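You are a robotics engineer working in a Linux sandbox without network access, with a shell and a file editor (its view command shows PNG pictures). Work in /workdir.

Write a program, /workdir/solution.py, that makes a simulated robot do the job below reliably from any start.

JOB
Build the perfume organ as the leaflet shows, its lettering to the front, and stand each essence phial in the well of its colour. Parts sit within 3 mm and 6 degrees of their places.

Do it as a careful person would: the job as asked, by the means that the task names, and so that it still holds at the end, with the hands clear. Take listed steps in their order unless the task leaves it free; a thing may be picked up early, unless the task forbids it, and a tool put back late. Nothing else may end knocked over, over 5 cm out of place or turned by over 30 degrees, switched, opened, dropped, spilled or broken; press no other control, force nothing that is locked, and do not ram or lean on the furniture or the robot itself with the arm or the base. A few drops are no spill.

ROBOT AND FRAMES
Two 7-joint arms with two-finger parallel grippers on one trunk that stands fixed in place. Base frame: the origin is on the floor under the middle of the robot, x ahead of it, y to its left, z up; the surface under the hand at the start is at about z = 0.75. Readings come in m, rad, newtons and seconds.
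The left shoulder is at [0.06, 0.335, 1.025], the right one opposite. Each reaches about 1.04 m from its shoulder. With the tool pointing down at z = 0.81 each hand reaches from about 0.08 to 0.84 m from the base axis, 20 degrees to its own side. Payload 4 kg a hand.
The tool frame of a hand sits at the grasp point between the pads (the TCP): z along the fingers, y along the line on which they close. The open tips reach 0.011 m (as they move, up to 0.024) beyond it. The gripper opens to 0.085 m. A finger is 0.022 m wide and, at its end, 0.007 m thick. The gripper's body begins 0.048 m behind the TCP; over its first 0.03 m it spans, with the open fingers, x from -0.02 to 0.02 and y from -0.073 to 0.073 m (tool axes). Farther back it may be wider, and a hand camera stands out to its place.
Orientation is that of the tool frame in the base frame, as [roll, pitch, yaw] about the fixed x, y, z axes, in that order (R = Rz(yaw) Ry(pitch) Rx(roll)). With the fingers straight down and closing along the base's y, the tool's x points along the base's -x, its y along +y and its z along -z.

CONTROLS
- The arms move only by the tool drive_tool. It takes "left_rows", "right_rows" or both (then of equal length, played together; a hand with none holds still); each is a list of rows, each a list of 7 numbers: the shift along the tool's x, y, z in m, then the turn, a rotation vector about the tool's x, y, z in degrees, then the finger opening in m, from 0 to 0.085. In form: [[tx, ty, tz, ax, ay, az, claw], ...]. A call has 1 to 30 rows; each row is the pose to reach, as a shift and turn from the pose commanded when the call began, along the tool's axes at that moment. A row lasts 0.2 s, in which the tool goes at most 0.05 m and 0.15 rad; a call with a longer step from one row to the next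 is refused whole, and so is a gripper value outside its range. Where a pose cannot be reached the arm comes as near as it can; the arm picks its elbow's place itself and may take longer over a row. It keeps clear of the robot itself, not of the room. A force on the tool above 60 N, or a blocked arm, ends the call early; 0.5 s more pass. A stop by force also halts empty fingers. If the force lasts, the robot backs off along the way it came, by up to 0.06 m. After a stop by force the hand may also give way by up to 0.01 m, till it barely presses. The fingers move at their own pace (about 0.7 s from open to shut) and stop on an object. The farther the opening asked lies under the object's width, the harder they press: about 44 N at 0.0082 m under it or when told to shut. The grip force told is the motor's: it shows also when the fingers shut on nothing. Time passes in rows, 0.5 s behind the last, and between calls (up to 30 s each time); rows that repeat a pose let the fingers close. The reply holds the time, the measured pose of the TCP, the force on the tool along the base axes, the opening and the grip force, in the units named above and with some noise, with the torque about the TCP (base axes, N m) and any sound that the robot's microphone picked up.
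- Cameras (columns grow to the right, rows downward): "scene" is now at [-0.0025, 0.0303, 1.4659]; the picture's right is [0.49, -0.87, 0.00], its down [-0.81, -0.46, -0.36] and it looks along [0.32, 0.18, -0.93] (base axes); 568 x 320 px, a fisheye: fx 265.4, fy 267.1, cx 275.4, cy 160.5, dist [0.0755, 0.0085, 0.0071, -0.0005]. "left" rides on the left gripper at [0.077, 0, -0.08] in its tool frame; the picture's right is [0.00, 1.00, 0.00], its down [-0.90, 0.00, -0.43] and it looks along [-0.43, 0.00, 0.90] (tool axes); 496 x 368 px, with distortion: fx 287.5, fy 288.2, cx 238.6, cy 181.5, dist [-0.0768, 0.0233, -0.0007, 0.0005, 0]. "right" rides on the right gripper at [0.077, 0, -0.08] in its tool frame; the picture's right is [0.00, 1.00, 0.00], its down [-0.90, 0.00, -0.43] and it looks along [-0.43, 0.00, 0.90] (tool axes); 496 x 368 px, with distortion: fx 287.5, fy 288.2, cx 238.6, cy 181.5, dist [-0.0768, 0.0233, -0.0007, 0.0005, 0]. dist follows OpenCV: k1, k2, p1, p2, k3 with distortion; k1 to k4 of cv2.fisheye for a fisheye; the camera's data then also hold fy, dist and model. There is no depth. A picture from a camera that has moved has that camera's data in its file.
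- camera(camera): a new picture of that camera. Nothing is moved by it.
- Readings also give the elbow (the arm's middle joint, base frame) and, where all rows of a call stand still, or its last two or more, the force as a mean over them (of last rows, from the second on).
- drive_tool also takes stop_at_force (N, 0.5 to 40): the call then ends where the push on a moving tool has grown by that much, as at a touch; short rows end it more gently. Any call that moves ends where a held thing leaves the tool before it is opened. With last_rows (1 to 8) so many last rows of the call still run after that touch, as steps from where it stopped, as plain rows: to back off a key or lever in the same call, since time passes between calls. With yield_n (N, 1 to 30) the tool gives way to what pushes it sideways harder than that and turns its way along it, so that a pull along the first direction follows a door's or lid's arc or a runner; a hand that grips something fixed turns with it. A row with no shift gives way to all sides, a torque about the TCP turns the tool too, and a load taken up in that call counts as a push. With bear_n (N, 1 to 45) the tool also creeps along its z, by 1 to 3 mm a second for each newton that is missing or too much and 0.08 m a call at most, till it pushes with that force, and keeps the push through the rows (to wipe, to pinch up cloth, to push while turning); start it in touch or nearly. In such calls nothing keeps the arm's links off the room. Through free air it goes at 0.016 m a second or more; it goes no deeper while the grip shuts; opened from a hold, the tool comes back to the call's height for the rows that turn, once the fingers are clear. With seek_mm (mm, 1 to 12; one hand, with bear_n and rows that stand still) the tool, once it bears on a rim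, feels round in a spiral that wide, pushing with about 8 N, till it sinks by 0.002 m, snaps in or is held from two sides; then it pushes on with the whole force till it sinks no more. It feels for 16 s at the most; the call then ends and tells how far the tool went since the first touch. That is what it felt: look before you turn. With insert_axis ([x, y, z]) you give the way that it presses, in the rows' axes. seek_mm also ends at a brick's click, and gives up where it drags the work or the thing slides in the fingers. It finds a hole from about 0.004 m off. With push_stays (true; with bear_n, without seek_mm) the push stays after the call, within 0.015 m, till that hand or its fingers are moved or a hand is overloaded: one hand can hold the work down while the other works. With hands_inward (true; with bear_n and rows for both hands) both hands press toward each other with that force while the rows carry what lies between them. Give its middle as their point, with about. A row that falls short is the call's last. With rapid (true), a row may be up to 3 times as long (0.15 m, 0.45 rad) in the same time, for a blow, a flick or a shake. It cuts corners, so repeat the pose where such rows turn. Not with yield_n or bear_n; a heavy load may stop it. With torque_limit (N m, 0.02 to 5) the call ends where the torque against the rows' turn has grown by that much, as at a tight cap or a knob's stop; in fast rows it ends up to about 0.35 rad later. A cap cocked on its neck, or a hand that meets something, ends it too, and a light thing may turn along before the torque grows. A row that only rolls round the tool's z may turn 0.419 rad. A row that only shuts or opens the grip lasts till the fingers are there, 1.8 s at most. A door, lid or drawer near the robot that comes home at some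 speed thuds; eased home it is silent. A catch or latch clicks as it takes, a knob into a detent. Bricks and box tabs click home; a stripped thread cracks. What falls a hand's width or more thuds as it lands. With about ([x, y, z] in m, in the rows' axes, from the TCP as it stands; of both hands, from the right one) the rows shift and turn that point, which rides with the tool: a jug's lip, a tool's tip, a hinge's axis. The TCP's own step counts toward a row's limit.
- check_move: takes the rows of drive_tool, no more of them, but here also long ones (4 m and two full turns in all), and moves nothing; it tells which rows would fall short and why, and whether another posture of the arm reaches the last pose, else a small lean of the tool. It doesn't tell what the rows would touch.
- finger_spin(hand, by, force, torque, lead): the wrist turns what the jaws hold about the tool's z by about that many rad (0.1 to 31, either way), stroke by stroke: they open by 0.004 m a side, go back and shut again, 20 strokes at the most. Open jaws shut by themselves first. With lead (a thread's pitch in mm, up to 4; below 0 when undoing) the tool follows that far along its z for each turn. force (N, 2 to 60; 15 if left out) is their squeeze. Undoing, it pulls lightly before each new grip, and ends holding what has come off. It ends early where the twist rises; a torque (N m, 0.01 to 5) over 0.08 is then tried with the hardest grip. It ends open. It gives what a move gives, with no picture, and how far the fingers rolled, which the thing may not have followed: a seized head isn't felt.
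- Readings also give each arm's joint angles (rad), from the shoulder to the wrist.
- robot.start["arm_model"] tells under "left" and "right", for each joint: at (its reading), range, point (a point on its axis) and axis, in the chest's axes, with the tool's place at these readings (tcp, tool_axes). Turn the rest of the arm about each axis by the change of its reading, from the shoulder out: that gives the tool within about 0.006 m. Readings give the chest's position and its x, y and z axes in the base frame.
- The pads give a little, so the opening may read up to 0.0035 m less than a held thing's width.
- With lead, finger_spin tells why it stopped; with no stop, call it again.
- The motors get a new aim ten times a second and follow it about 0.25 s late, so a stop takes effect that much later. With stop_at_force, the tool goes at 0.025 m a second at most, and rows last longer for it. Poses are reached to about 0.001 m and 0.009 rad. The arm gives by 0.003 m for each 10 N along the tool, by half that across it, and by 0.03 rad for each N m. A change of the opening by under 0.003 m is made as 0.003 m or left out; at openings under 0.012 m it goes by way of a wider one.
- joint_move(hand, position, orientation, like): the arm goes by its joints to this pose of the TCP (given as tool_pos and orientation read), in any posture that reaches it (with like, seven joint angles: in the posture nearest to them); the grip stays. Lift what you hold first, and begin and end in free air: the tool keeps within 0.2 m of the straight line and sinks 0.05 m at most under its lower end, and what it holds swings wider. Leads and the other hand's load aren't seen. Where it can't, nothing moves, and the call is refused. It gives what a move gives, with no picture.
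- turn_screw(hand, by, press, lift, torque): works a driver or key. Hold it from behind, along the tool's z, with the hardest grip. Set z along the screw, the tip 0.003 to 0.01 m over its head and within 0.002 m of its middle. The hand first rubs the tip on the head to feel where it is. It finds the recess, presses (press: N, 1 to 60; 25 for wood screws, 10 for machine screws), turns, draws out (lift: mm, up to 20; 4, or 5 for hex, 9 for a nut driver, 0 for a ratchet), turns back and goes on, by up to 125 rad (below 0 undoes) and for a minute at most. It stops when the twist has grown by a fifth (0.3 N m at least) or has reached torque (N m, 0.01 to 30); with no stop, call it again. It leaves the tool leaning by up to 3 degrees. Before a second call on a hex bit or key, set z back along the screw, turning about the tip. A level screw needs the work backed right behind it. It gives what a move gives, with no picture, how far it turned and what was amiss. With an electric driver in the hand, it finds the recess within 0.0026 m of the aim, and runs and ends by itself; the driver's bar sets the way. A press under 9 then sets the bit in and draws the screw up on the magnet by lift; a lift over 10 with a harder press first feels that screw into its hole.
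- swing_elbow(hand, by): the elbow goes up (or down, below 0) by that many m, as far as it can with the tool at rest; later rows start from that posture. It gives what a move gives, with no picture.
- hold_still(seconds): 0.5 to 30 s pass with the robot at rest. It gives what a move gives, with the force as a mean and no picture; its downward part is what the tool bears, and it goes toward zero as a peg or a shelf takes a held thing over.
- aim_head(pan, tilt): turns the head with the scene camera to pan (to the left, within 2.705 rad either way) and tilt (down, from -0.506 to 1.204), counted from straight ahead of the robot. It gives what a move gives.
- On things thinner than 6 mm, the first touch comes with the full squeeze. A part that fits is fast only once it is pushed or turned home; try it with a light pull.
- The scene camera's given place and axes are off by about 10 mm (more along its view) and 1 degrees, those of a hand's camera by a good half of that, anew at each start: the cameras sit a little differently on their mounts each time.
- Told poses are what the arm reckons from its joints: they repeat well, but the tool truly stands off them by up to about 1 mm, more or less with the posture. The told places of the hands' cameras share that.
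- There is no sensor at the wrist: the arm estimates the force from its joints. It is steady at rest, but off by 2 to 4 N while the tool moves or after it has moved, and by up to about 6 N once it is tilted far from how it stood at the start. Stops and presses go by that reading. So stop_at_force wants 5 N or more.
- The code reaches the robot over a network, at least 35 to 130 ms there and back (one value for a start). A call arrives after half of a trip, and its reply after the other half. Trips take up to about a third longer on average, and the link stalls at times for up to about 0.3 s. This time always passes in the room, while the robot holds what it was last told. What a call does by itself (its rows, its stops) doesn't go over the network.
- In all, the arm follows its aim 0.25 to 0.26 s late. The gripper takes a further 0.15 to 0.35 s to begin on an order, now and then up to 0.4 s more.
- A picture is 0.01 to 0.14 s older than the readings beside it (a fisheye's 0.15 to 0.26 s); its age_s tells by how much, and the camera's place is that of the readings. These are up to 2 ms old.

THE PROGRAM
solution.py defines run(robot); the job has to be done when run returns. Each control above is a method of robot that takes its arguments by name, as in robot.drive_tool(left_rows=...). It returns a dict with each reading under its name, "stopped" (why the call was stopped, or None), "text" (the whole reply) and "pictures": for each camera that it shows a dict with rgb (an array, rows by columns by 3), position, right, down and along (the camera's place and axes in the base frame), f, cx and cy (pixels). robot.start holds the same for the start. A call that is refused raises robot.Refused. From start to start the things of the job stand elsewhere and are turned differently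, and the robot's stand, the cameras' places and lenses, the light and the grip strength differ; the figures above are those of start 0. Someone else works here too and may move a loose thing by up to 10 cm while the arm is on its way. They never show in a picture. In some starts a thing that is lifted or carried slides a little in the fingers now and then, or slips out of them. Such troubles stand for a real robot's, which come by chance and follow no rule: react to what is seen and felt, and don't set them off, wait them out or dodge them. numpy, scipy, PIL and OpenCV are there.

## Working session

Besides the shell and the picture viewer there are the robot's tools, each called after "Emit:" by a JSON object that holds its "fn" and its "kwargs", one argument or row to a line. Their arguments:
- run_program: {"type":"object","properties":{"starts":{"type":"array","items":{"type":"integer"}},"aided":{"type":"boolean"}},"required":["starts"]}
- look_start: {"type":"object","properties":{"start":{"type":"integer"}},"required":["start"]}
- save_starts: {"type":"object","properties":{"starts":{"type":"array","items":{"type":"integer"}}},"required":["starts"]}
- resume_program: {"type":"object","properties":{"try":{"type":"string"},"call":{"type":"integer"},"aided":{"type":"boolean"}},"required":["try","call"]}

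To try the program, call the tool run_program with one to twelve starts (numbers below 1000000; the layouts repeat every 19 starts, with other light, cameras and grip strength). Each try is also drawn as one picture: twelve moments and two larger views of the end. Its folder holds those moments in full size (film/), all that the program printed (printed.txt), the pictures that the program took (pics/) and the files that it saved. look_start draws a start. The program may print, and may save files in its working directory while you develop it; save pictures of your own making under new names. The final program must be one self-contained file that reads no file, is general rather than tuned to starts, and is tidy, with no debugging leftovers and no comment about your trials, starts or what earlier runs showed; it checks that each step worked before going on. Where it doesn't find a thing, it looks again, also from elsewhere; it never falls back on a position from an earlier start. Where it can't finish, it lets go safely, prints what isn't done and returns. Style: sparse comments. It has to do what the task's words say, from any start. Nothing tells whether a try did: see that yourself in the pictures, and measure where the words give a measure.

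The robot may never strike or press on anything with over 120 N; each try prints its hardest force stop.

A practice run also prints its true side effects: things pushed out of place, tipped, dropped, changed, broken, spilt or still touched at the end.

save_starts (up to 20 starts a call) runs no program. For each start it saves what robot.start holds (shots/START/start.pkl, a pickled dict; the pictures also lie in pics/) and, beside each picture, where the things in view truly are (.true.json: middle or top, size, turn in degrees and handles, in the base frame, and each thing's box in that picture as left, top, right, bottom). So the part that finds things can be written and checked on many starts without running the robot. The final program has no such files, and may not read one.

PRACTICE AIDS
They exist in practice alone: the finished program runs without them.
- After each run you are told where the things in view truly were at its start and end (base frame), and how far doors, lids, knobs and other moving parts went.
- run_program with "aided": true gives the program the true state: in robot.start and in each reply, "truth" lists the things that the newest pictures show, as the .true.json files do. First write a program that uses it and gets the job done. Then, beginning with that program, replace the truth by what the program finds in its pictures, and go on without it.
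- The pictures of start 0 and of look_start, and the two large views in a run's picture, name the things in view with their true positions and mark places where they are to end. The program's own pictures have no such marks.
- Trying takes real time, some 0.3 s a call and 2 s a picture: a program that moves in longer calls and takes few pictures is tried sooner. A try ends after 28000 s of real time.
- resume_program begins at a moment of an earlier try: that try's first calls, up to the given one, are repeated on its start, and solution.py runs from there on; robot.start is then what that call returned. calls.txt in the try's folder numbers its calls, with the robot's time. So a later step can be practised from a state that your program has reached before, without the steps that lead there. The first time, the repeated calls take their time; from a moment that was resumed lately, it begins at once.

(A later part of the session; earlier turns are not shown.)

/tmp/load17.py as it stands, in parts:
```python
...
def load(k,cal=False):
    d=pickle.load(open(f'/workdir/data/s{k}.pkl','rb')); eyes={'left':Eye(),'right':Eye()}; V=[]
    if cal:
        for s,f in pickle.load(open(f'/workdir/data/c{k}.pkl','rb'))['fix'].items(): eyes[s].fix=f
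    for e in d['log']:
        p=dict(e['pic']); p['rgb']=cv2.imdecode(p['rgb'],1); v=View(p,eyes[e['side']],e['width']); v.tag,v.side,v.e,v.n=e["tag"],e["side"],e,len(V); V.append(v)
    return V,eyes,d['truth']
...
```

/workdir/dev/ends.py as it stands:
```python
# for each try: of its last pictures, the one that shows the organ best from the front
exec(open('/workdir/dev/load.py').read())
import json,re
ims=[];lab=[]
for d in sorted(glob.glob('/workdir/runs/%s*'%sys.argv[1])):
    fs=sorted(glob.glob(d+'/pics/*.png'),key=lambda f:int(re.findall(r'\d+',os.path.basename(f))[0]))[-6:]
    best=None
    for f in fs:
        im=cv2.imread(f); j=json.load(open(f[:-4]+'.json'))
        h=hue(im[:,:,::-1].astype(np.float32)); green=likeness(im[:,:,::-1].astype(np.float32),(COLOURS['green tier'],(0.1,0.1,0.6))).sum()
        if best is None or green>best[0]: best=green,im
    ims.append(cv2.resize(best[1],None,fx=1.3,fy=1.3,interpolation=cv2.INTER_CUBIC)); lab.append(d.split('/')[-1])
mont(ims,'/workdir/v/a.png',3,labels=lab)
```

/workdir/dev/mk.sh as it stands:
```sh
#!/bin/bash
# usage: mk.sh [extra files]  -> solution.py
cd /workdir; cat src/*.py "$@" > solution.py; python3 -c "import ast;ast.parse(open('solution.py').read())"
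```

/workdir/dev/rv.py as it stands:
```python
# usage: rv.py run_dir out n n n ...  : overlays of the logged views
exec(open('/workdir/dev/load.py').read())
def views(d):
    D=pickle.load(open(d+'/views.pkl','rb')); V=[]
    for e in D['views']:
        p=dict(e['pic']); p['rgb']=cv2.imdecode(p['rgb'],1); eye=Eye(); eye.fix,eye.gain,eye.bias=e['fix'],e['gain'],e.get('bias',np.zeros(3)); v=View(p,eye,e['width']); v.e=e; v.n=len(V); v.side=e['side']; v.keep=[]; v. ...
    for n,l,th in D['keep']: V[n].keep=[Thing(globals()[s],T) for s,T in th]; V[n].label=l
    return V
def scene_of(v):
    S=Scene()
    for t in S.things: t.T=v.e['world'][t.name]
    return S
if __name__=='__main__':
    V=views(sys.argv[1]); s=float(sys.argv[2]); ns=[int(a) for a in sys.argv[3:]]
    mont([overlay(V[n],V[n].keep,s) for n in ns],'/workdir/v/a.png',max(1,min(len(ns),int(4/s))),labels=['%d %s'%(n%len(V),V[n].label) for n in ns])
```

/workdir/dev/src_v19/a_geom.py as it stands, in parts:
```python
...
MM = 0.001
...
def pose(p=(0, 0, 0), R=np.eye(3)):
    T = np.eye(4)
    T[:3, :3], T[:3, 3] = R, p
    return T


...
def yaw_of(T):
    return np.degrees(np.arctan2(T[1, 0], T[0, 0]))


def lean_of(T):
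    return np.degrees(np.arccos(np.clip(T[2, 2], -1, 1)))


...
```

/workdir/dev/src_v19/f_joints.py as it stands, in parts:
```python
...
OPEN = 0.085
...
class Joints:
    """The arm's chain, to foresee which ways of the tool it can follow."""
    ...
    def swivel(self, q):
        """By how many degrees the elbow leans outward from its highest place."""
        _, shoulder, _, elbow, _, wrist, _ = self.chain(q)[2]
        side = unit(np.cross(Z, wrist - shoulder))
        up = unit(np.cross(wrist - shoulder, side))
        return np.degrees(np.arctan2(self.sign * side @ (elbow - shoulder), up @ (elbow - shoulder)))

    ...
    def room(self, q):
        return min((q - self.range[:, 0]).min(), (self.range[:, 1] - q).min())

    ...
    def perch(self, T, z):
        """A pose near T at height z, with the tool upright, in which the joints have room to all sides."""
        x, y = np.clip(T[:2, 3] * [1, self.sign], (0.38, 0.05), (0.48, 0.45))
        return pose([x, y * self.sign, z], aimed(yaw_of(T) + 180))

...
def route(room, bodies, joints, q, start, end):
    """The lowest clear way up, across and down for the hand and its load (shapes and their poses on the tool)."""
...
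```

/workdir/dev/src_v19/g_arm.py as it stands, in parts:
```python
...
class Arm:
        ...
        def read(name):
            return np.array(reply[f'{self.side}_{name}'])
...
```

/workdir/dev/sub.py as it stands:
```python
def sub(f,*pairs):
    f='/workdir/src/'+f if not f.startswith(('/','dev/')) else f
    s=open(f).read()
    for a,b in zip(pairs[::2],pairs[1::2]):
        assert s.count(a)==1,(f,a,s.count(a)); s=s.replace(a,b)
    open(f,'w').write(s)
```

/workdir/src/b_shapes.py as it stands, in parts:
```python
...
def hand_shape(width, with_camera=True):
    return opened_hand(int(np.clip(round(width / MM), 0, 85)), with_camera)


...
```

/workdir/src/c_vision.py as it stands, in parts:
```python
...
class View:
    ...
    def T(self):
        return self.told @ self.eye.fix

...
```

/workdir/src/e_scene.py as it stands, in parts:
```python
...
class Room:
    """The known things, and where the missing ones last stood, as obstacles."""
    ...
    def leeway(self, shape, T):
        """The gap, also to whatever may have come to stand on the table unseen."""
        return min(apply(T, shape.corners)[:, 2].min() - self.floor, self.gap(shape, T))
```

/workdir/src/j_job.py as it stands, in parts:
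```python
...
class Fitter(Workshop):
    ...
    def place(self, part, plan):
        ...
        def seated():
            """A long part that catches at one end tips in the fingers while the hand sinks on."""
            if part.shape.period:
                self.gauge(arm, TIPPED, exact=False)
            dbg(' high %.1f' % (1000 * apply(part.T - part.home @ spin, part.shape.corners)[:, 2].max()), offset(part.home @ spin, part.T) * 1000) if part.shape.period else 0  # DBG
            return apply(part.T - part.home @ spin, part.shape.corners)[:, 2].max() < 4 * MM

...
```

View /workdir/v/a.png

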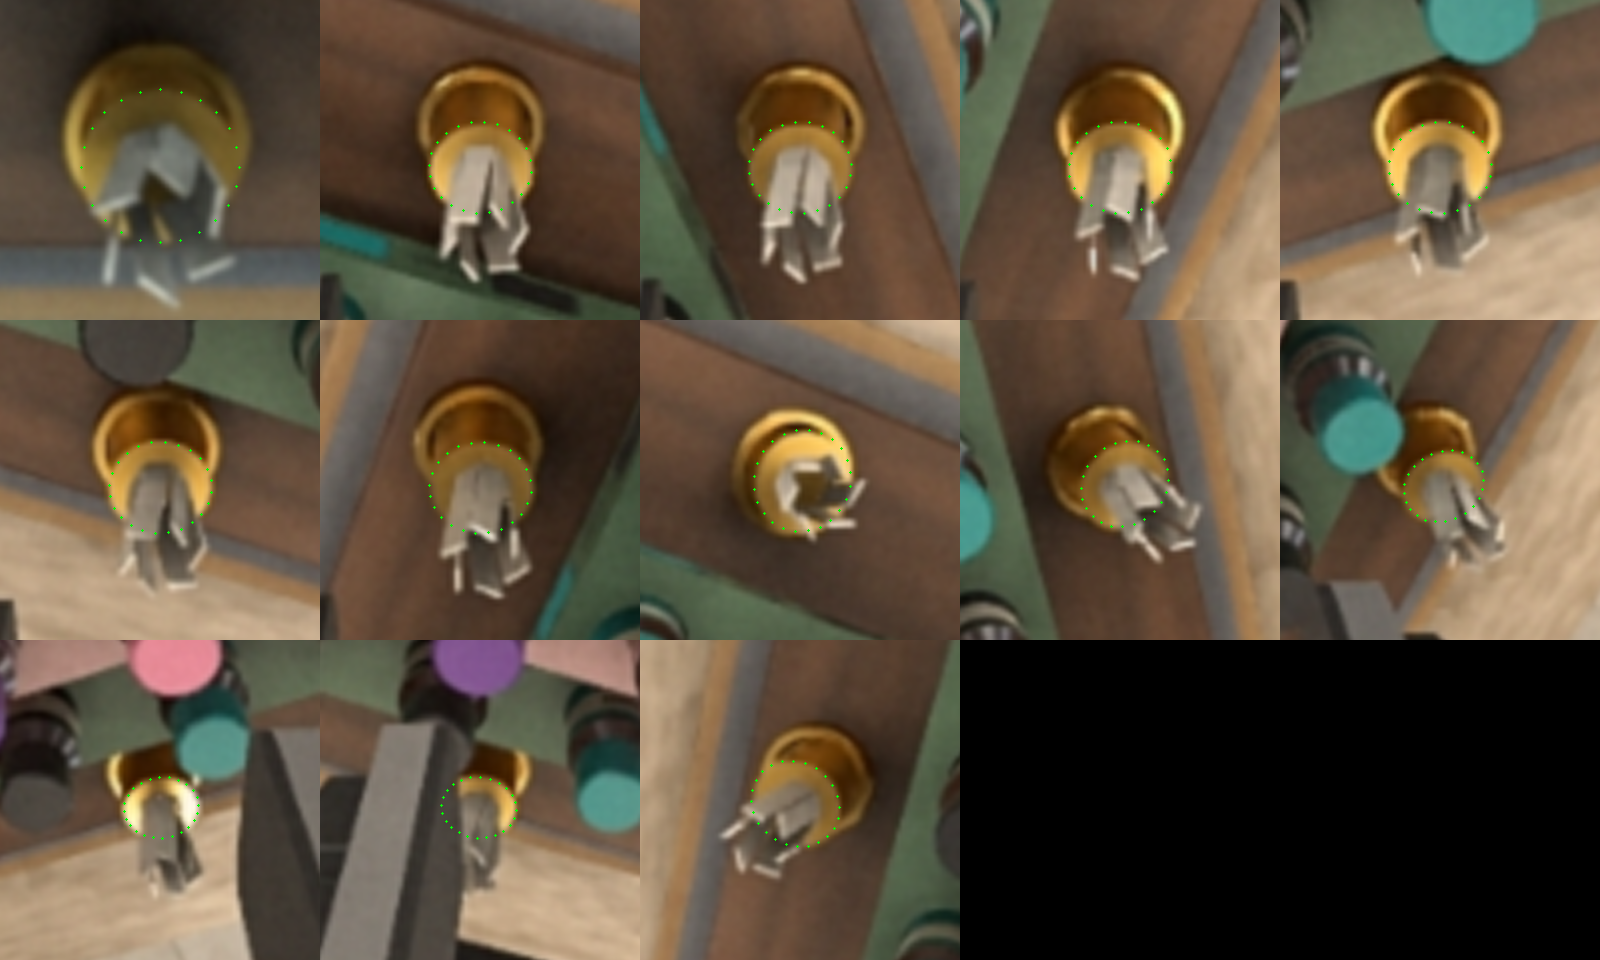

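```bash
cd /workdir; python3 - <<'E'
exec(open('/workdir/dev/sub.py').read())
sub('j_job.py',"part.shape.corners)[:, 2].max() < 4 * MM","part.shape.corners)[:, 2].max() < depth / 2")
E
cat > /tmp/e.py <<'E'
exec(open('/workdir/dev/rv.py').read().split("if __name__")[0])
V=views('runs/038_start102'); D=pickle.load(open('runs/038_start102/views.pkl','rb'))
for c in D['calls'][-24:]: print(c[0],c[1],c[2],c[3],np.array(c[4][0])*1000)
st=pickle.load(open(glob.glob('shots/*/start.pkl')[0],'rb'))
J=Joints(st['arm_model']['left'],pose(st['chest position'],np.transpose(st['chest axes'])),1)
for v in V[-6:]:
    S=scene_of(v); R=Room(S); T=v.e['told']; q=v.e['q']
    print(v.n,T[:3,3]*1000,'yaw %.0f lean %.0f'%(yaw_of(T),180-lean_of(T)),q,'room %.2f swivel %.0f leeway %.3f'%(J.room(q),J.swivel(q),R.leeway(hand_shape(OPEN),T)), route(R,[(hand_shape(OPEN),np.eye(4))],J,q,T,J.perch(T,1.13)) is not None)
E
python3 /tmp/e.py
```

```text
Traceback (most recent call last):
  File "/tmp/e.py", line 3, in <module>
    for c in D['calls'][-24:]: print(c[0],c[1],c[2],c[3],np.array(c[4][0])*1000)
                                                         ~~~~~~~~~~~~~~~~~^~~~~
TypeError: unsupported operand type(s) for *: 'NoneType' and 'int'
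```

```bash
cd /workdir; sed -i 's/np.array(c\[4\]\[0\])\*1000/c[4][0]/' /tmp/e.py; python3 /tmp/e.py
```

```text
516 camera None None None
517 drive_tool 949.6 None [0.3829, 0.1498, 0.9685]
518 camera None None None
519 drive_tool 953.9 None [0.3836, 0.1494, 1.1313]
520 joint_move 958.3 None [0.3834, 0.1493, 1.1307]
521 drive_tool 963.8 None [0.4278, 0.1111, 1.0724]
522 drive_tool 968.0 None [0.4597, 0.0818, 1.0298]
523 camera None None None
524 drive_tool 970.7 None [0.4596, 0.0823, 1.0693]
525 drive_tool 972.1 None [0.4588, 0.0822, 1.1315]
526 joint_move 975.2 None [0.4595, 0.0822, 1.1309]
527 drive_tool 977.8 None [0.4908, 0.0511, 1.029]
528 camera None None None
529 drive_tool 980.1 None [0.5262, 0.0511, 1.0294]
530 camera None None None
531 drive_tool 982.9 None [0.5568, 0.0822, 1.0295]
532 camera None None None
533 drive_tool 985.3 None [0.557, 0.1179, 1.0303]
534 camera None None None
535 drive_tool 987.2 None [0.4784, 0.1174, 1.1305]
536 joint_move 989.8 None [0.4792, 0.1179, 1.1301]
537 drive_tool 993.6 None [0.49, 0.1488, 1.0301]
538 camera None None None
539 drive_tool 1001.2 None [0.4181, 0.5607, 1.1207]
163 [ 459.7   81.8 1029.8] yaw -160 lean 0 [-0.12  0.97 -1.7   1.38  0.99  1.78  1.43] room 0.27 swivel 75 leeway 0.040 False
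164 [ 490.8   51.1 1029. ] yaw -110 lean 0 [ 0.37  0.54 -0.36  1.22  0.18  1.42  1.21] room 0.63 swivel 13 leeway 0.040 True
165 [ 526.2   51.1 1029.4] yaw -70 lean 0 [ 0.44  0.59 -0.2   1.1   0.11  1.46  0.61] room 0.58 swivel 8 leeway 0.040 True
166 [ 556.8   82.2 1029.5] yaw -20 lean 0 [ 0.46  0.61  0.    1.05 -0.    1.48 -0.11] room 0.56 swivel 1 leeway 0.040 True
167 [ 557.   117.9 1030.3] yaw 20 lean 0 [ 0.48  0.57  0.16  1.13 -0.09  1.45 -0.69] room 0.60 swivel -5 leeway 0.040 True
168 [ 490.   148.8 1030.1] yaw 110 lean 0 [ 0.28  0.41 -0.18  1.41  0.07  1.34 -2.38] room 0.67 swivel 6 leeway 0.040 True
```

```bash
cd /workdir; dev/mk.sh dev/dbg.py
```

```text
(no output)
```

Emit:
{"fn": "run_program", "kwargs": {
  "starts": [110,111,112,113,114,115,116,117,118,119,120]
}}

```text
start 110: the program ran to its end; ended at 1047 s after 562 calls; force stops 0; side effects: none; picture: runs/039_start110/film.png
truly, at the start (base frame, m): organ base middle [0.538, 0.05, 0.77], turned -90.0 degrees; stepped cheek middle [0.626, -0.268, 0.845], turned -180.0 degrees; stepped cheek middle [0.678, -0.268, 0.845], turned -180.0 degrees; green tier middle [0.529, 0.34, 0.767], turned -90.0 degrees; brown essence phial middle [0.511, -0.322, 0.788], turned -69.0 degrees; black essence phial middle [0.453, -0.263, 0.788], turned -134.0 degrees; teal essence phial middle [0.569, -0.204, 0.788], turned -43.0 degrees; grey essence phial middle [0.511, -0.145, 0.788], turned -108.0 degrees; pink tier middle [0.605, 0.34, 0.767], turned -90.0 degrees; red essence phial middle [0.453, -0.145, 0.788], turned -160.0 degrees; purple essence phial middle [0.569, -0.322, 0.788], turned -17.0 degrees; pink essence phial middle [0.511, -0.204, 0.788], turned -95.0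 degrees; blue essence phial middle [0.453, -0.322, 0.788], turned -121.0 degrees; cream tier middle [0.453, 0.34, 0.767], turned -90.0 degrees; yellow essence phial middle [0.569, -0.263, 0.788], turned -30.0 degrees; green essence phial middle [0.504, -0.277, 0.788], turned 171.0 degrees
truly, at the end (base frame, m): organ base middle [0.538, 0.05, 0.77], turned -90.0 degrees; stepped cheek middle [0.56, 0.162, 0.859], turned -90.0 degrees; stepped cheek middle [0.56, -0.062, 0.859], turned -90.0 degrees; green tier middle [0.503, 0.05, 0.801], turned -90.0 degrees; brown essence phial middle [0.502, 0.125, 0.826], turned 93.0 degrees; black essence phial middle [0.503, 0.075, 0.826], turned 16.0 degrees; teal essence phial middle [0.503, 0.025, 0.826], turned 101.0 degrees; grey essence phial middle [0.504, -0.025, 0.826], turned 47.0 degrees; pink tier middle [0.551, 0.05, 0.833], turned -90.0 degrees; red essence phial middle [0.55, 0.126, 0.858], turned 61.0 degrees; purple essence phial middle [0.55, 0.075, 0.858], turned 15.0 degrees; pink essence phial middle [0.551, 0.026, 0.858], turned -123.0 degrees; blue essence phial middle [0.551, -0.025, 0.858], turned 30.0 degrees; cream tier middle [0.598, 0.051, 0.865], turned -90.0 degrees; yellow essence phial middle [0.599, 0.126, 0.89], turned -95.0 degrees; green essence phial middle [0.598, 0.076, 0.89], turned -134.0 degrees
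the purple phial slipped out of the fingers
The perfume organ is built and filled.
calls 562 sim 1047.3 pics 171 real 1058

start 111: the program ran to its end; ended at 1101 s after 594 calls; force stops 0; side effects: none; picture: runs/039_start111/film.png
truly, at the start (base frame, m): organ base middle [0.388, 0.05, 0.77], turned -90.0 degrees; stepped cheek middle [0.476, -0.268, 0.845], turned -180.0 degrees; stepped cheek middle [0.528, -0.268, 0.845], turned -180.0 degrees; green tier middle [0.379, 0.34, 0.767], turned -90.0 degrees; brown essence phial middle [0.361, -0.322, 0.788], turned -69.0 degrees; black essence phial middle [0.303, -0.263, 0.788], turned -134.0 degrees; teal essence phial middle [0.419, -0.204, 0.788], turned -43.0 degrees; grey essence phial middle [0.361, -0.145, 0.788], turned -108.0 degrees; pink tier middle [0.455, 0.34, 0.767], turned -90.0 degrees; red essence phial middle [0.303, -0.145, 0.788], turned -160.0 degrees; purple essence phial middle [0.419, -0.322, 0.788], turned -17.0 degrees; pink essence phial middle [0.361, -0.217, 0.788], turned 102.0 degrees; blue essence phial middle [0.303, -0.322, 0.788], turned -121.0 degrees; cream tier middle [0.303, 0.34, 0.767], turned -90.0 degrees; yellow essence phial middle [0.419, -0.263, 0.788], turned -30.0 degrees; green essence phial middle [0.361, -0.263, 0.788], turned -82.0 degrees
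truly, at the end (base frame, m): organ base middle [0.388, 0.05, 0.77], turned -90.0 degrees; stepped cheek middle [0.41, -0.062, 0.859], turned -90.0 degrees; stepped cheek middle [0.409, 0.162, 0.859], turned -90.0 degrees; green tier middle [0.353, 0.049, 0.801], turned -90.0 degrees; brown essence phial middle [0.351, 0.125, 0.826], turned 51.0 degrees; black essence phial middle [0.352, 0.074, 0.826], turned 16.0 degrees; teal essence phial middle [0.353, 0.025, 0.826], turned 118.0 degrees; grey essence phial middle [0.353, -0.026, 0.826], turned 104.0 degrees; pink tier middle [0.401, 0.049, 0.833], turned -90.0 degrees; red essence phial middle [0.4, 0.124, 0.858], turned 74.0 degrees; purple essence phial middle [0.401, 0.075, 0.858], turned 104.0 degrees; pink essence phial middle [0.4, 0.025, 0.858], turned -110.0 degrees; blue essence phial middle [0.402, -0.026, 0.858], turned 149.0 degrees; cream tier middle [0.448, 0.049, 0.865], turned -90.0 degrees; yellow essence phial middle [0.448, 0.124, 0.89], turned 91.0 degrees; green essence phial middle [0.448, 0.074, 0.89], turned 45.0 degrees
the right cheek does not go in
the right cheek is not where it was
the left arm stopped: fell short
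The perfume organ is built and filled.
calls 594 sim 1100.5 pics 192 real 1082

start 112: the program ran to its end; ended at 1078 s after 592 calls; force stops 0; side effects: none; picture: runs/039_start112/film.png
truly, at the start (base frame, m): organ base middle [0.387, 0.091, 0.77], turned -89.0 degrees; stepped cheek middle [0.461, -0.227, 0.845], turned -180.0 degrees; stepped cheek middle [0.513, -0.227, 0.845], turned -180.0 degrees; green tier middle [0.364, 0.381, 0.767], turned -90.0 degrees; brown essence phial middle [0.346, -0.281, 0.788], turned -69.0 degrees; black essence phial middle [0.288, -0.222, 0.788], turned -134.0 degrees; teal essence phial middle [0.404, -0.163, 0.788], turned -43.0 degrees; grey essence phial middle [0.346, -0.104, 0.788], turned -108.0 degrees; pink tier middle [0.44, 0.381, 0.767], turned -90.0 degrees; red essence phial middle [0.288, -0.104, 0.788], turned -160.0 degrees; purple essence phial middle [0.416, -0.275, 0.788], turned 137.0 degrees; pink essence phial middle [0.346, -0.163, 0.788], turned -95.0 degrees; blue essence phial middle [0.288, -0.281, 0.788], turned -121.0 degrees; cream tier middle [0.288, 0.381, 0.767], turned -90.0 degrees; yellow essence phial middle [0.404, -0.222, 0.788], turned -30.0 degrees; green essence phial middle [0.352, -0.212, 0.788], turned 34.0 degrees
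truly, at the end (base frame, m): organ base middle [0.389, 0.091, 0.77], turned -89.0 degrees; stepped cheek middle [0.41, 0.203, 0.859], turned -90.0 degrees; stepped cheek middle [0.412, -0.021, 0.859], turned -90.0 degrees; green tier middle [0.354, 0.091, 0.801], turned -89.0 degrees; brown essence phial middle [0.353, 0.166, 0.826], turned 82.0 degrees; black essence phial middle [0.353, 0.115, 0.826], turned 17.0 degrees; teal essence phial middle [0.355, 0.066, 0.826], turned 99.0 degrees; grey essence phial middle [0.356, 0.017, 0.826], turned 134.0 degrees; pink tier middle [0.402, 0.091, 0.833], turned -90.0 degrees; red essence phial middle [0.401, 0.166, 0.858], turned 47.0 degrees; purple essence phial middle [0.402, 0.116, 0.858], turned -73.0 degrees; pink essence phial middle [0.402, 0.065, 0.858], turned 112.0 degrees; blue essence phial middle [0.403, 0.015, 0.858], turned -90.0 degrees; cream tier middle [0.45, 0.091, 0.865], turned -90.0 degrees; yellow essence phial middle [0.449, 0.167, 0.89], turned 148.0 degrees; green essence phial middle [0.45, 0.117, 0.89], turned 150.0 degrees
the cream tier does not go in
the cream tier is not where it was
The perfume organ is built and filled.
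calls 592 sim 1078.2 pics 186 real 1079

start 113: the program ran to its end; ended at 952 s after 509 calls; force stops 0; side effects: none; picture: runs/039_start113/film.png
truly, at the start (base frame, m): organ base middle [0.355, 0.049, 0.77], turned -89.0 degrees; stepped cheek middle [0.447, -0.268, 0.845], turned -179.0 degrees; stepped cheek middle [0.499, -0.267, 0.845], turned -179.0 degrees; green tier middle [0.343, 0.339, 0.767], turned -89.0 degrees; brown essence phial middle [0.333, -0.323, 0.788], turned -68.0 degrees; black essence phial middle [0.274, -0.265, 0.788], turned -133.0 degrees; teal essence phial middle [0.389, -0.204, 0.788], turned -42.0 degrees; grey essence phial middle [0.316, -0.144, 0.788], turned -166.0 degrees; pink tier middle [0.419, 0.34, 0.767], turned -89.0 degrees; red essence phial middle [0.273, -0.147, 0.788], turned -159.0 degrees; purple essence phial middle [0.382, -0.331, 0.788], turned 33.0 degrees; pink essence phial middle [0.331, -0.205, 0.788], turned -94.0 degrees; blue essence phial middle [0.275, -0.324, 0.788], turned -120.0 degrees; cream tier middle [0.267, 0.338, 0.767], turned -89.0 degrees; yellow essence phial middle [0.39, -0.263, 0.788], turned -29.0 degrees; green essence phial middle [0.332, -0.264, 0.788], turned -81.0 degrees
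truly, at the end (base frame, m): organ base middle [0.355, 0.049, 0.77], turned -89.0 degrees; stepped cheek middle [0.377, -0.063, 0.859], turned -89.0 degrees; stepped cheek middle [0.375, 0.162, 0.859], turned -89.0 degrees; green tier middle [0.319, 0.048, 0.801], turned -89.0 degrees; brown essence phial middle [0.319, 0.123, 0.826], turned 83.0 degrees; black essence phial middle [0.319, 0.073, 0.826], turned -96.0 degrees; teal essence phial middle [0.319, 0.024, 0.826], turned 92.0 degrees; grey essence phial middle [0.32, -0.027, 0.826], turned 68.0 degrees; pink tier middle [0.367, 0.049, 0.833], turned -89.0 degrees; red essence phial middle [0.366, 0.124, 0.858], turned 40.0 degrees; purple essence phial middle [0.367, 0.074, 0.858], turned -179.0 degrees; pink essence phial middle [0.367, 0.025, 0.858], turned 56.0 degrees; blue essence phial middle [0.369, -0.026, 0.858], turned 122.0 degrees; cream tier middle [0.415, 0.05, 0.865], turned -89.0 degrees; yellow essence phial middle [0.413, 0.125, 0.89], turned 122.0 degrees; green essence phial middle [0.414, 0.074, 0.89], turned 69.0 degrees
The perfume organ is built and filled.
calls 509 sim 952.0 pics 161 real 965

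start 114: the program ran to its end; ended at 1120 s after 588 calls; force stops 0; side effects: none; picture: runs/039_start114/film.png
truly, at the start (base frame, m): organ base middle [0.388, 0.1, 0.77], turned -90.0 degrees; stepped cheek middle [0.476, -0.218, 0.845], turned -180.0 degrees; stepped cheek middle [0.528, -0.218, 0.845], turned -180.0 degrees; green tier middle [0.379, 0.39, 0.767], turned -90.0 degrees; brown essence phial middle [0.361, -0.272, 0.788], turned -69.0 degrees; black essence phial middle [0.303, -0.213, 0.788], turned -134.0 degrees; teal essence phial middle [0.419, -0.154, 0.788], turned -43.0 degrees; grey essence phial middle [0.361, -0.095, 0.788], turned -108.0 degrees; pink tier middle [0.455, 0.39, 0.767], turned -90.0 degrees; red essence phial middle [0.303, -0.095, 0.788], turned -160.0 degrees; purple essence phial middle [0.419, -0.272, 0.788], turned -17.0 degrees; pink essence phial middle [0.361, -0.154, 0.788], turned -95.0 degrees; blue essence phial middle [0.313, -0.26, 0.788], turned 116.0 degrees; cream tier middle [0.239, 0.363, 0.764], turned -91.0 degrees; yellow essence phial middle [0.419, -0.213, 0.788], turned -30.0 degrees; green essence phial middle [0.361, -0.213, 0.788], turned -82.0 degrees
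truly, at the end (base frame, m): organ base middle [0.388, 0.1, 0.77], turned -90.0 degrees; stepped cheek middle [0.409, 0.212, 0.859], turned -90.0 degrees; stepped cheek middle [0.409, -0.012, 0.859], turned -90.0 degrees; green tier middle [0.352, 0.1, 0.801], turned -90.0 degrees; brown essence phial middle [0.353, 0.175, 0.826], turned 52.0 degrees; black essence phial middle [0.352, 0.125, 0.826], turned 13.0 degrees; teal essence phial middle [0.352, 0.075, 0.826], turned 89.0 degrees; grey essence phial middle [0.352, 0.025, 0.826], turned 12.0 degrees; pink tier middle [0.4, 0.1, 0.833], turned -90.0 degrees; red essence phial middle [0.4, 0.174, 0.858], turned 69.0 degrees; purple essence phial middle [0.399, 0.125, 0.858], turned 105.0 degrees; pink essence phial middle [0.4, 0.075, 0.858], turned 24.0 degrees; blue essence phial middle [0.4, 0.025, 0.858], turned -23.0 degrees; cream tier middle [0.448, 0.099, 0.865], turned -90.0 degrees; yellow essence phial middle [0.448, 0.174, 0.89], turned 60.0 degrees; green essence phial middle [0.447, 0.124, 0.89], turned 46.0 degrees
the right cheek does not go in
the right cheek slipped out of the fingers
The perfume organ is built and filled.
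calls 588 sim 1120.3 pics 193 real 1121

start 115: the program ran to its end; ended at 852 s after 488 calls; force stops 0; side effects: none; picture: runs/039_start115/film.png
truly, at the start (base frame, m): organ base middle [0.469, -0.009, 0.77], turned 83.0 degrees; stepped cheek middle [0.506, -0.324, 0.845], turned 180.0 degrees; stepped cheek middle [0.558, -0.324, 0.845], turned 180.0 degrees; green tier middle [0.41, 0.284, 0.767], turned -90.0 degrees; brown essence phial middle [0.391, -0.378, 0.788], turned -69.0 degrees; black essence phial middle [0.333, -0.319, 0.788], turned -134.0 degrees; teal essence phial middle [0.449, -0.26, 0.788], turned -43.0 degrees; grey essence phial middle [0.4, -0.208, 0.788], turned 139.0 degrees; pink tier middle [0.486, 0.284, 0.767], turned -90.0 degrees; red essence phial middle [0.333, -0.201, 0.788], turned -160.0 degrees; purple essence phial middle [0.449, -0.378, 0.788], turned -17.0 degrees; pink essence phial middle [0.391, -0.26, 0.788], turned -95.0 degrees; blue essence phial middle [0.333, -0.378, 0.788], turned -121.0 degrees; cream tier middle [0.334, 0.284, 0.767], turned -90.0 degrees; yellow essence phial middle [0.452, -0.306, 0.788], turned 68.0 degrees; green essence phial middle [0.391, -0.319, 0.788], turned -82.0 degrees
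truly, at the end (base frame, m): organ base middle [0.469, -0.009, 0.77], turned 83.0 degrees; stepped cheek middle [0.435, -0.118, 0.859], turned 83.0 degrees; stepped cheek middle [0.461, 0.104, 0.859], turned 83.0 degrees; green tier middle [0.505, -0.014, 0.801], turned 83.0 degrees; brown essence phial middle [0.496, -0.088, 0.826], turned -105.0 degrees; black essence phial middle [0.503, -0.039, 0.826], turned -171.0 degrees; teal essence phial middle [0.508, 0.011, 0.826], turned -82.0 degrees; grey essence phial middle [0.514, 0.06, 0.826], turned 77.0 degrees; pink tier middle [0.457, -0.008, 0.833], turned 83.0 degrees; pink essence phial middle [0.461, 0.016, 0.858], turned -134.0 degrees; cream tier middle [0.41, -0.003, 0.865], turned 83.0 degrees; name crest middle [0.377, 0.001, 0.956], turned 83.0 degrees; strip holder middle [0.556, -0.02, 0.805], turned 77.0 degrees
The perfume organ is built and filled.
calls 488 sim 852.2 pics 158 real 913

start 116: the program ran to its end; ended at 996 s after 529 calls; force stops 0; side effects: none; picture: runs/039_start116/film.png
truly, at the start (base frame, m): organ base middle [0.388, 0.052, 0.77], turned -89.0 degrees; stepped cheek middle [0.482, -0.264, 0.845], turned -179.0 degrees; stepped cheek middle [0.534, -0.263, 0.845], turned -179.0 degrees; green tier middle [0.373, 0.342, 0.767], turned -89.0 degrees; brown essence phial middle [0.371, -0.33, 0.788], turned 118.0 degrees; black essence phial middle [0.309, -0.262, 0.788], turned -133.0 degrees; teal essence phial middle [0.424, -0.201, 0.788], turned -42.0 degrees; grey essence phial middle [0.374, -0.141, 0.788], turned -133.0 degrees; pink tier middle [0.449, 0.344, 0.767], turned -89.0 degrees; red essence phial middle [0.307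, -0.144, 0.788], turned -159.0 degrees; purple essence phial middle [0.427, -0.319, 0.788], turned -16.0 degrees; pink essence phial middle [0.366, -0.202, 0.788], turned -94.0 degrees; blue essence phial middle [0.311, -0.321, 0.788], turned -120.0 degrees; cream tier middle [0.237, 0.344, 0.765], turned 84.0 degrees; yellow essence phial middle [0.425, -0.26, 0.788], turned -29.0 degrees; green essence phial middle [0.367, -0.261, 0.788], turned -81.0 degrees
truly, at the end (base frame, m): organ base middle [0.388, 0.052, 0.77], turned -89.0 degrees; stepped cheek middle [0.407, 0.165, 0.859], turned -89.0 degrees; stepped cheek middle [0.412, -0.059, 0.859], turned -89.0 degrees; green tier middle [0.352, 0.052, 0.801], turned -89.0 degrees; brown essence phial middle [0.351, 0.127, 0.826], turned -90.0 degrees; black essence phial middle [0.352, 0.077, 0.826], turned 20.0 degrees; teal essence phial middle [0.353, 0.027, 0.826], turned 107.0 degrees; grey essence phial middle [0.354, -0.022, 0.826], turned 76.0 degrees; pink tier middle [0.4, 0.052, 0.833], turned -89.0 degrees; red essence phial middle [0.399, 0.128, 0.858], turned 49.0 degrees; purple essence phial middle [0.399, 0.077, 0.858], turned 136.0 degrees; pink essence phial middle [0.4, 0.027, 0.858], turned 57.0 degrees; blue essence phial middle [0.401, -0.023, 0.858], turned 32.0 degrees; cream tier middle [0.449, 0.054, 0.865], turned -89.0 degrees; yellow essence phial middle [0.447, 0.129, 0.89], turned 122.0 degrees; green essence phial middle [0.448, 0.079, 0.89], turned 71.0 degrees
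the grey phial is not where it was
The perfume organ is built and filled.
calls 529 sim 995.8 pics 163 real 1021

start 117: the program ran to its end; ended at 934 s after 488 calls; force stops 0; side effects: none; picture: runs/039_start117/film.png
truly, at the start (base frame, m): organ base middle [0.574, 0.036, 0.77], turned -2.0 degrees; stepped cheek middle [0.619, -0.277, 0.845], turned 180.0 degrees; stepped cheek middle [0.671, -0.277, 0.845], turned 180.0 degrees; green tier middle [0.524, 0.331, 0.767], turned -90.0 degrees; brown essence phial middle [0.504, -0.331, 0.788], turned -69.0 degrees; black essence phial middle [0.446, -0.272, 0.788], turned -134.0 degrees; teal essence phial middle [0.563, -0.213, 0.788], turned -43.0 degrees; grey essence phial middle [0.505, -0.154, 0.788], turned -108.0 degrees; pink tier middle [0.6, 0.331, 0.767], turned -90.0 degrees; red essence phial middle [0.447, -0.154, 0.788], turned -160.0 degrees; purple essence phial middle [0.562, -0.331, 0.788], turned -17.0 degrees; pink essence phial middle [0.505, -0.213, 0.788], turned -95.0 degrees; blue essence phial middle [0.446, -0.331, 0.788], turned -121.0 degrees; cream tier middle [0.448, 0.331, 0.767], turned -90.0 degrees; yellow essence phial middle [0.578, -0.288, 0.788], turned -81.0 degrees; green essence phial middle [0.504, -0.272, 0.788], turned -82.0 degrees
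truly, at the end (base frame, m): organ base middle [0.574, 0.036, 0.77], turned -2.0 degrees; stepped cheek middle [0.464, 0.061, 0.859], turned -3.0 degrees; stepped cheek middle [0.687, 0.052, 0.859], turned -3.0 degrees; green tier middle [0.573, -0.001, 0.801], turned -2.0 degrees; brown essence phial middle [0.499, 0.002, 0.826], turned 168.0 degrees; black essence phial middle [0.549, 0.0, 0.826], turned 103.0 degrees; teal essence phial middle [0.598, -0.001, 0.826], turned -6.0 degrees; grey essence phial middle [0.649, -0.004, 0.826], turned -70.0 degrees; pink tier middle [0.575, 0.047, 0.833], turned -2.0 degrees; red essence phial middle [0.501, 0.049, 0.858], turned 162.0 degrees; purple essence phial middle [0.55, 0.049, 0.858], turned 41.0 degrees; pink essence phial middle [0.601, 0.047, 0.858], turned -40.0 degrees; blue essence phial middle [0.651, 0.045, 0.858], turned -94.0 degrees; cream tier middle [0.577, 0.095, 0.865], turned -2.0 degrees; yellow essence phial middle [0.503, 0.098, 0.89], turned 127.0 degrees; green essence phial middle [0.553, 0.096, 0.89], turned 159.0 degrees
The perfume organ is built and filled.
calls 488 sim 934.4 pics 156 real 966

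start 118: the program ran to its end; ended at 1041 s after 570 calls; force stops 0; side effects: none; picture: runs/039_start118/film.png
truly, at the start (base frame, m): organ base middle [0.371, 0.049, 0.77], turned -88.0 degrees; stepped cheek middle [0.47, -0.265, 0.845], turned -178.0 degrees; stepped cheek middle [0.522, -0.263, 0.845], turned -178.0 degrees; green tier middle [0.351, 0.339, 0.767], turned -88.0 degrees; brown essence phial middle [0.357, -0.323, 0.788], turned -67.0 degrees; black essence phial middle [0.297, -0.266, 0.788], turned -132.0 degrees; teal essence phial middle [0.411, -0.203, 0.788], turned -41.0 degrees; grey essence phial middle [0.351, -0.146, 0.788], turned -106.0 degrees; pink tier middle [0.427, 0.342, 0.767], turned -88.0 degrees; red essence phial middle [0.293, -0.149, 0.788], turned -158.0 degrees; purple essence phial middle [0.415, -0.321, 0.788], turned -15.0 degrees; pink essence phial middle [0.353, -0.205, 0.788], turned -93.0 degrees; blue essence phial middle [0.299, -0.325, 0.788], turned -119.0 degrees; cream tier middle [0.275, 0.336, 0.767], turned -88.0 degrees; yellow essence phial middle [0.427, -0.25, 0.788], turned 33.0 degrees; green essence phial middle [0.355, -0.264, 0.788], turned -80.0 degrees
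truly, at the end (base frame, m): organ base middle [0.371, 0.049, 0.77], turned -88.0 degrees; stepped cheek middle [0.396, -0.061, 0.859], turned -88.0 degrees; stepped cheek middle [0.388, 0.162, 0.859], turned -88.0 degrees; green tier middle [0.335, 0.048, 0.801], turned -88.0 degrees; brown essence phial middle [0.333, 0.122, 0.826], turned 85.0 degrees; black essence phial middle [0.334, 0.072, 0.826], turned 21.0 degrees; teal essence phial middle [0.336, 0.023, 0.826], turned 86.0 degrees; grey essence phial middle [0.338, -0.028, 0.826], turned 107.0 degrees; pink tier middle [0.383, 0.05, 0.833], turned -88.0 degrees; red essence phial middle [0.381, 0.125, 0.858], turned 76.0 degrees; purple essence phial middle [0.382, 0.074, 0.858], turned 136.0 degrees; pink essence phial middle [0.384, 0.024, 0.858], turned 59.0 degrees; blue essence phial middle [0.386, -0.025, 0.858], turned 154.0 degrees; cream tier middle [0.431, 0.052, 0.865], turned -88.0 degrees; yellow essence phial middle [0.429, 0.126, 0.89], turned 134.0 degrees; green essence phial middle [0.43, 0.076, 0.89], turned 77.0 degrees
no grip for the crest
no grip for the crest
the fingers meet something at the crest
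The perfume organ is built and filled.
calls 570 sim 1040.7 pics 178 real 1152

start 119: the program ran to its end; ended at 897 s after 489 calls; force stops 0; side effects: none; picture: runs/039_start119/film.png
truly, at the start (base frame, m): organ base middle [0.488, 0.1, 0.77], turned -90.0 degrees; stepped cheek middle [0.576, -0.218, 0.845], turned -180.0 degrees; stepped cheek middle [0.628, -0.218, 0.845], turned -180.0 degrees; green tier middle [0.479, 0.39, 0.767], turned -90.0 degrees; brown essence phial middle [0.461, -0.272, 0.788], turned -69.0 degrees; black essence phial middle [0.393, -0.203, 0.788], turned -111.0 degrees; teal essence phial middle [0.519, -0.154, 0.788], turned -43.0 degrees; grey essence phial middle [0.461, -0.095, 0.788], turned -108.0 degrees; pink tier middle [0.555, 0.39, 0.767], turned -90.0 degrees; red essence phial middle [0.403, -0.095, 0.788], turned -160.0 degrees; purple essence phial middle [0.519, -0.272, 0.788], turned -17.0 degrees; pink essence phial middle [0.461, -0.154, 0.788], turned -95.0 degrees; blue essence phial middle [0.403, -0.272, 0.788], turned -121.0 degrees; cream tier middle [0.403, 0.39, 0.767], turned -90.0 degrees; yellow essence phial middle [0.519, -0.213, 0.788], turned -30.0 degrees; green essence phial middle [0.461, -0.213, 0.788], turned -82.0 degrees
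truly, at the end (base frame, m): organ base middle [0.488, 0.1, 0.77], turned -90.0 degrees; stepped cheek middle [0.51, -0.012, 0.859], turned -90.0 degrees; stepped cheek middle [0.509, 0.212, 0.859], turned -90.0 degrees; green tier middle [0.453, 0.1, 0.801], turned -90.0 degrees; brown essence phial middle [0.453, 0.176, 0.826], turned -96.0 degrees; black essence phial middle [0.453, 0.126, 0.826], turned -164.0 degrees; teal essence phial middle [0.453, 0.075, 0.826], turned 84.0 degrees; grey essence phial middle [0.453, 0.025, 0.826], turned 123.0 degrees; pink tier middle [0.501, 0.1, 0.833], turned -90.0 degrees; red essence phial middle [0.5, 0.175, 0.858], turned 71.0 degrees; purple essence phial middle [0.501, 0.125, 0.858], turned -52.0 degrees; pink essence phial middle [0.5, 0.075, 0.858], turned -127.0 degrees; blue essence phial middle [0.501, 0.025, 0.858], turned 33.0 degrees; cream tier middle [0.549, 0.101, 0.865], turned -90.0 degrees; yellow essence phial middle [0.548, 0.176, 0.89], turned 61.0 degrees; green essence phial middle [0.548, 0.126, 0.89], turned 7.0 degrees
The perfume organ is built and filled.
calls 489 sim 896.5 pics 154 real 930

start 120: the program ran to its end; ended at 844 s after 479 calls; force stops 0; side effects: none; picture: runs/039_start120/film.png
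truly, at the start (base frame, m): organ base middle [0.467, 0.02, 0.77], turned -176.0 degrees; stepped cheek middle [0.576, -0.318, 0.845], turned -180.0 degrees; stepped cheek middle [0.628, -0.318, 0.845], turned -180.0 degrees; green tier middle [0.48, 0.325, 0.767], turned -95.0 degrees; brown essence phial middle [0.461, -0.372, 0.788], turned -69.0 degrees; black essence phial middle [0.392, -0.297, 0.788], turned -2.0 degrees; teal essence phial middle [0.519, -0.254, 0.788], turned -43.0 degrees; grey essence phial middle [0.461, -0.195, 0.788], turned -108.0 degrees; pink tier middle [0.555, 0.29, 0.767], turned -90.0 degrees; red essence phial middle [0.403, -0.195, 0.788], turned -160.0 degrees; purple essence phial middle [0.519, -0.372, 0.788], turned -17.0 degrees; pink essence phial middle [0.461, -0.254, 0.788], turned -95.0 degrees; blue essence phial middle [0.406, -0.39, 0.788], turned 65.0 degrees; cream tier middle [0.403, 0.29, 0.767], turned -90.0 degrees; yellow essence phial middle [0.519, -0.313, 0.788], turned -30.0 degrees; green essence phial middle [0.461, -0.313, 0.788], turned -82.0 degrees
truly, at the end (base frame, m): organ base middle [0.467, 0.02, 0.77], turned -176.0 degrees; stepped cheek middle [0.581, 0.007, 0.859], turned -176.0 degrees; stepped cheek middle [0.357, -0.008, 0.859], turned -176.0 degrees; green tier middle [0.465, 0.056, 0.801], turned -176.0 degrees; brown essence phial middle [0.54, 0.061, 0.826], turned -5.0 degrees; black essence phial middle [0.49, 0.058, 0.826], turned 56.0 degrees; teal essence phial middle [0.44, 0.055, 0.826], turned 2.0 degrees; grey essence phial middle [0.391, 0.052, 0.826], turned -50.0 degrees; pink tier middle [0.469, 0.008, 0.833], turned -176.0 degrees; red essence phial middle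 [0.544, 0.013, 0.858], turned -118.0 degrees; purple essence phial middle [0.495, 0.01, 0.858], turned 46.0 degrees; pink essence phial middle [0.444, 0.006, 0.858], turned -30.0 degrees; blue essence phial middle [0.394, 0.004, 0.858], turned 129.0 degrees; cream tier middle [0.472, -0.04, 0.865], turned -176.0 degrees; yellow essence phial middle [0.547, -0.035, 0.89], turned 42.0 degrees; green essence phial middle [0.497, -0.038, 0.89], turned -16.0 degrees
the strip pot needs a look from all sides
The perfume organ is built and filled.
calls 479 sim 843.5 pics 160 real 921
```

```bash
cd /workdir && ls && cat dev/mk.sh && cat dev/sum.sh && python3 dev/ends.py 039 && ls runs | tail -20
```

```text
data
dev
pics
runs
shots
solution.py
src
start0
v
#!/bin/bash
# usage: mk.sh [extra files]  -> solution.py
cd /workdir; cat src/*.py "$@" > solution.py; python3 -c "import ast;ast.parse(open('solution.py').read())"
#!/bin/bash
# sum.sh run-prefix : the eventful lines of each log
for d in /workdir/runs/$1*; do echo "== $(basename $d) $(tail -2 $d/printed.txt | tr '\n' ' ' | cut -c1-150)"; awk '/^look over/ {over=1} / call [0-9]+$/ {cur=$0; shown=0; started=1; if($0 ~ /NOTE/) print; next} /BLOCKED|SEEK|SLID|TROUBLE|SOUND|sweep|Traceback|Error|NOTE/ || (started && /  found/) { if(!shown){print cur; shown=1}; print }' $d/log.txt | cut -c1-${2:-110} | head -${3:-40}; done
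037_start75
038_start102
038_start103
038_start104
038_start105
038_start106
038_start107
038_start108
038_start109
039_start110
039_start111
039_start112
039_start113
039_start114
039_start115
039_start116
039_start117
039_start118
039_start119
039_start120
```

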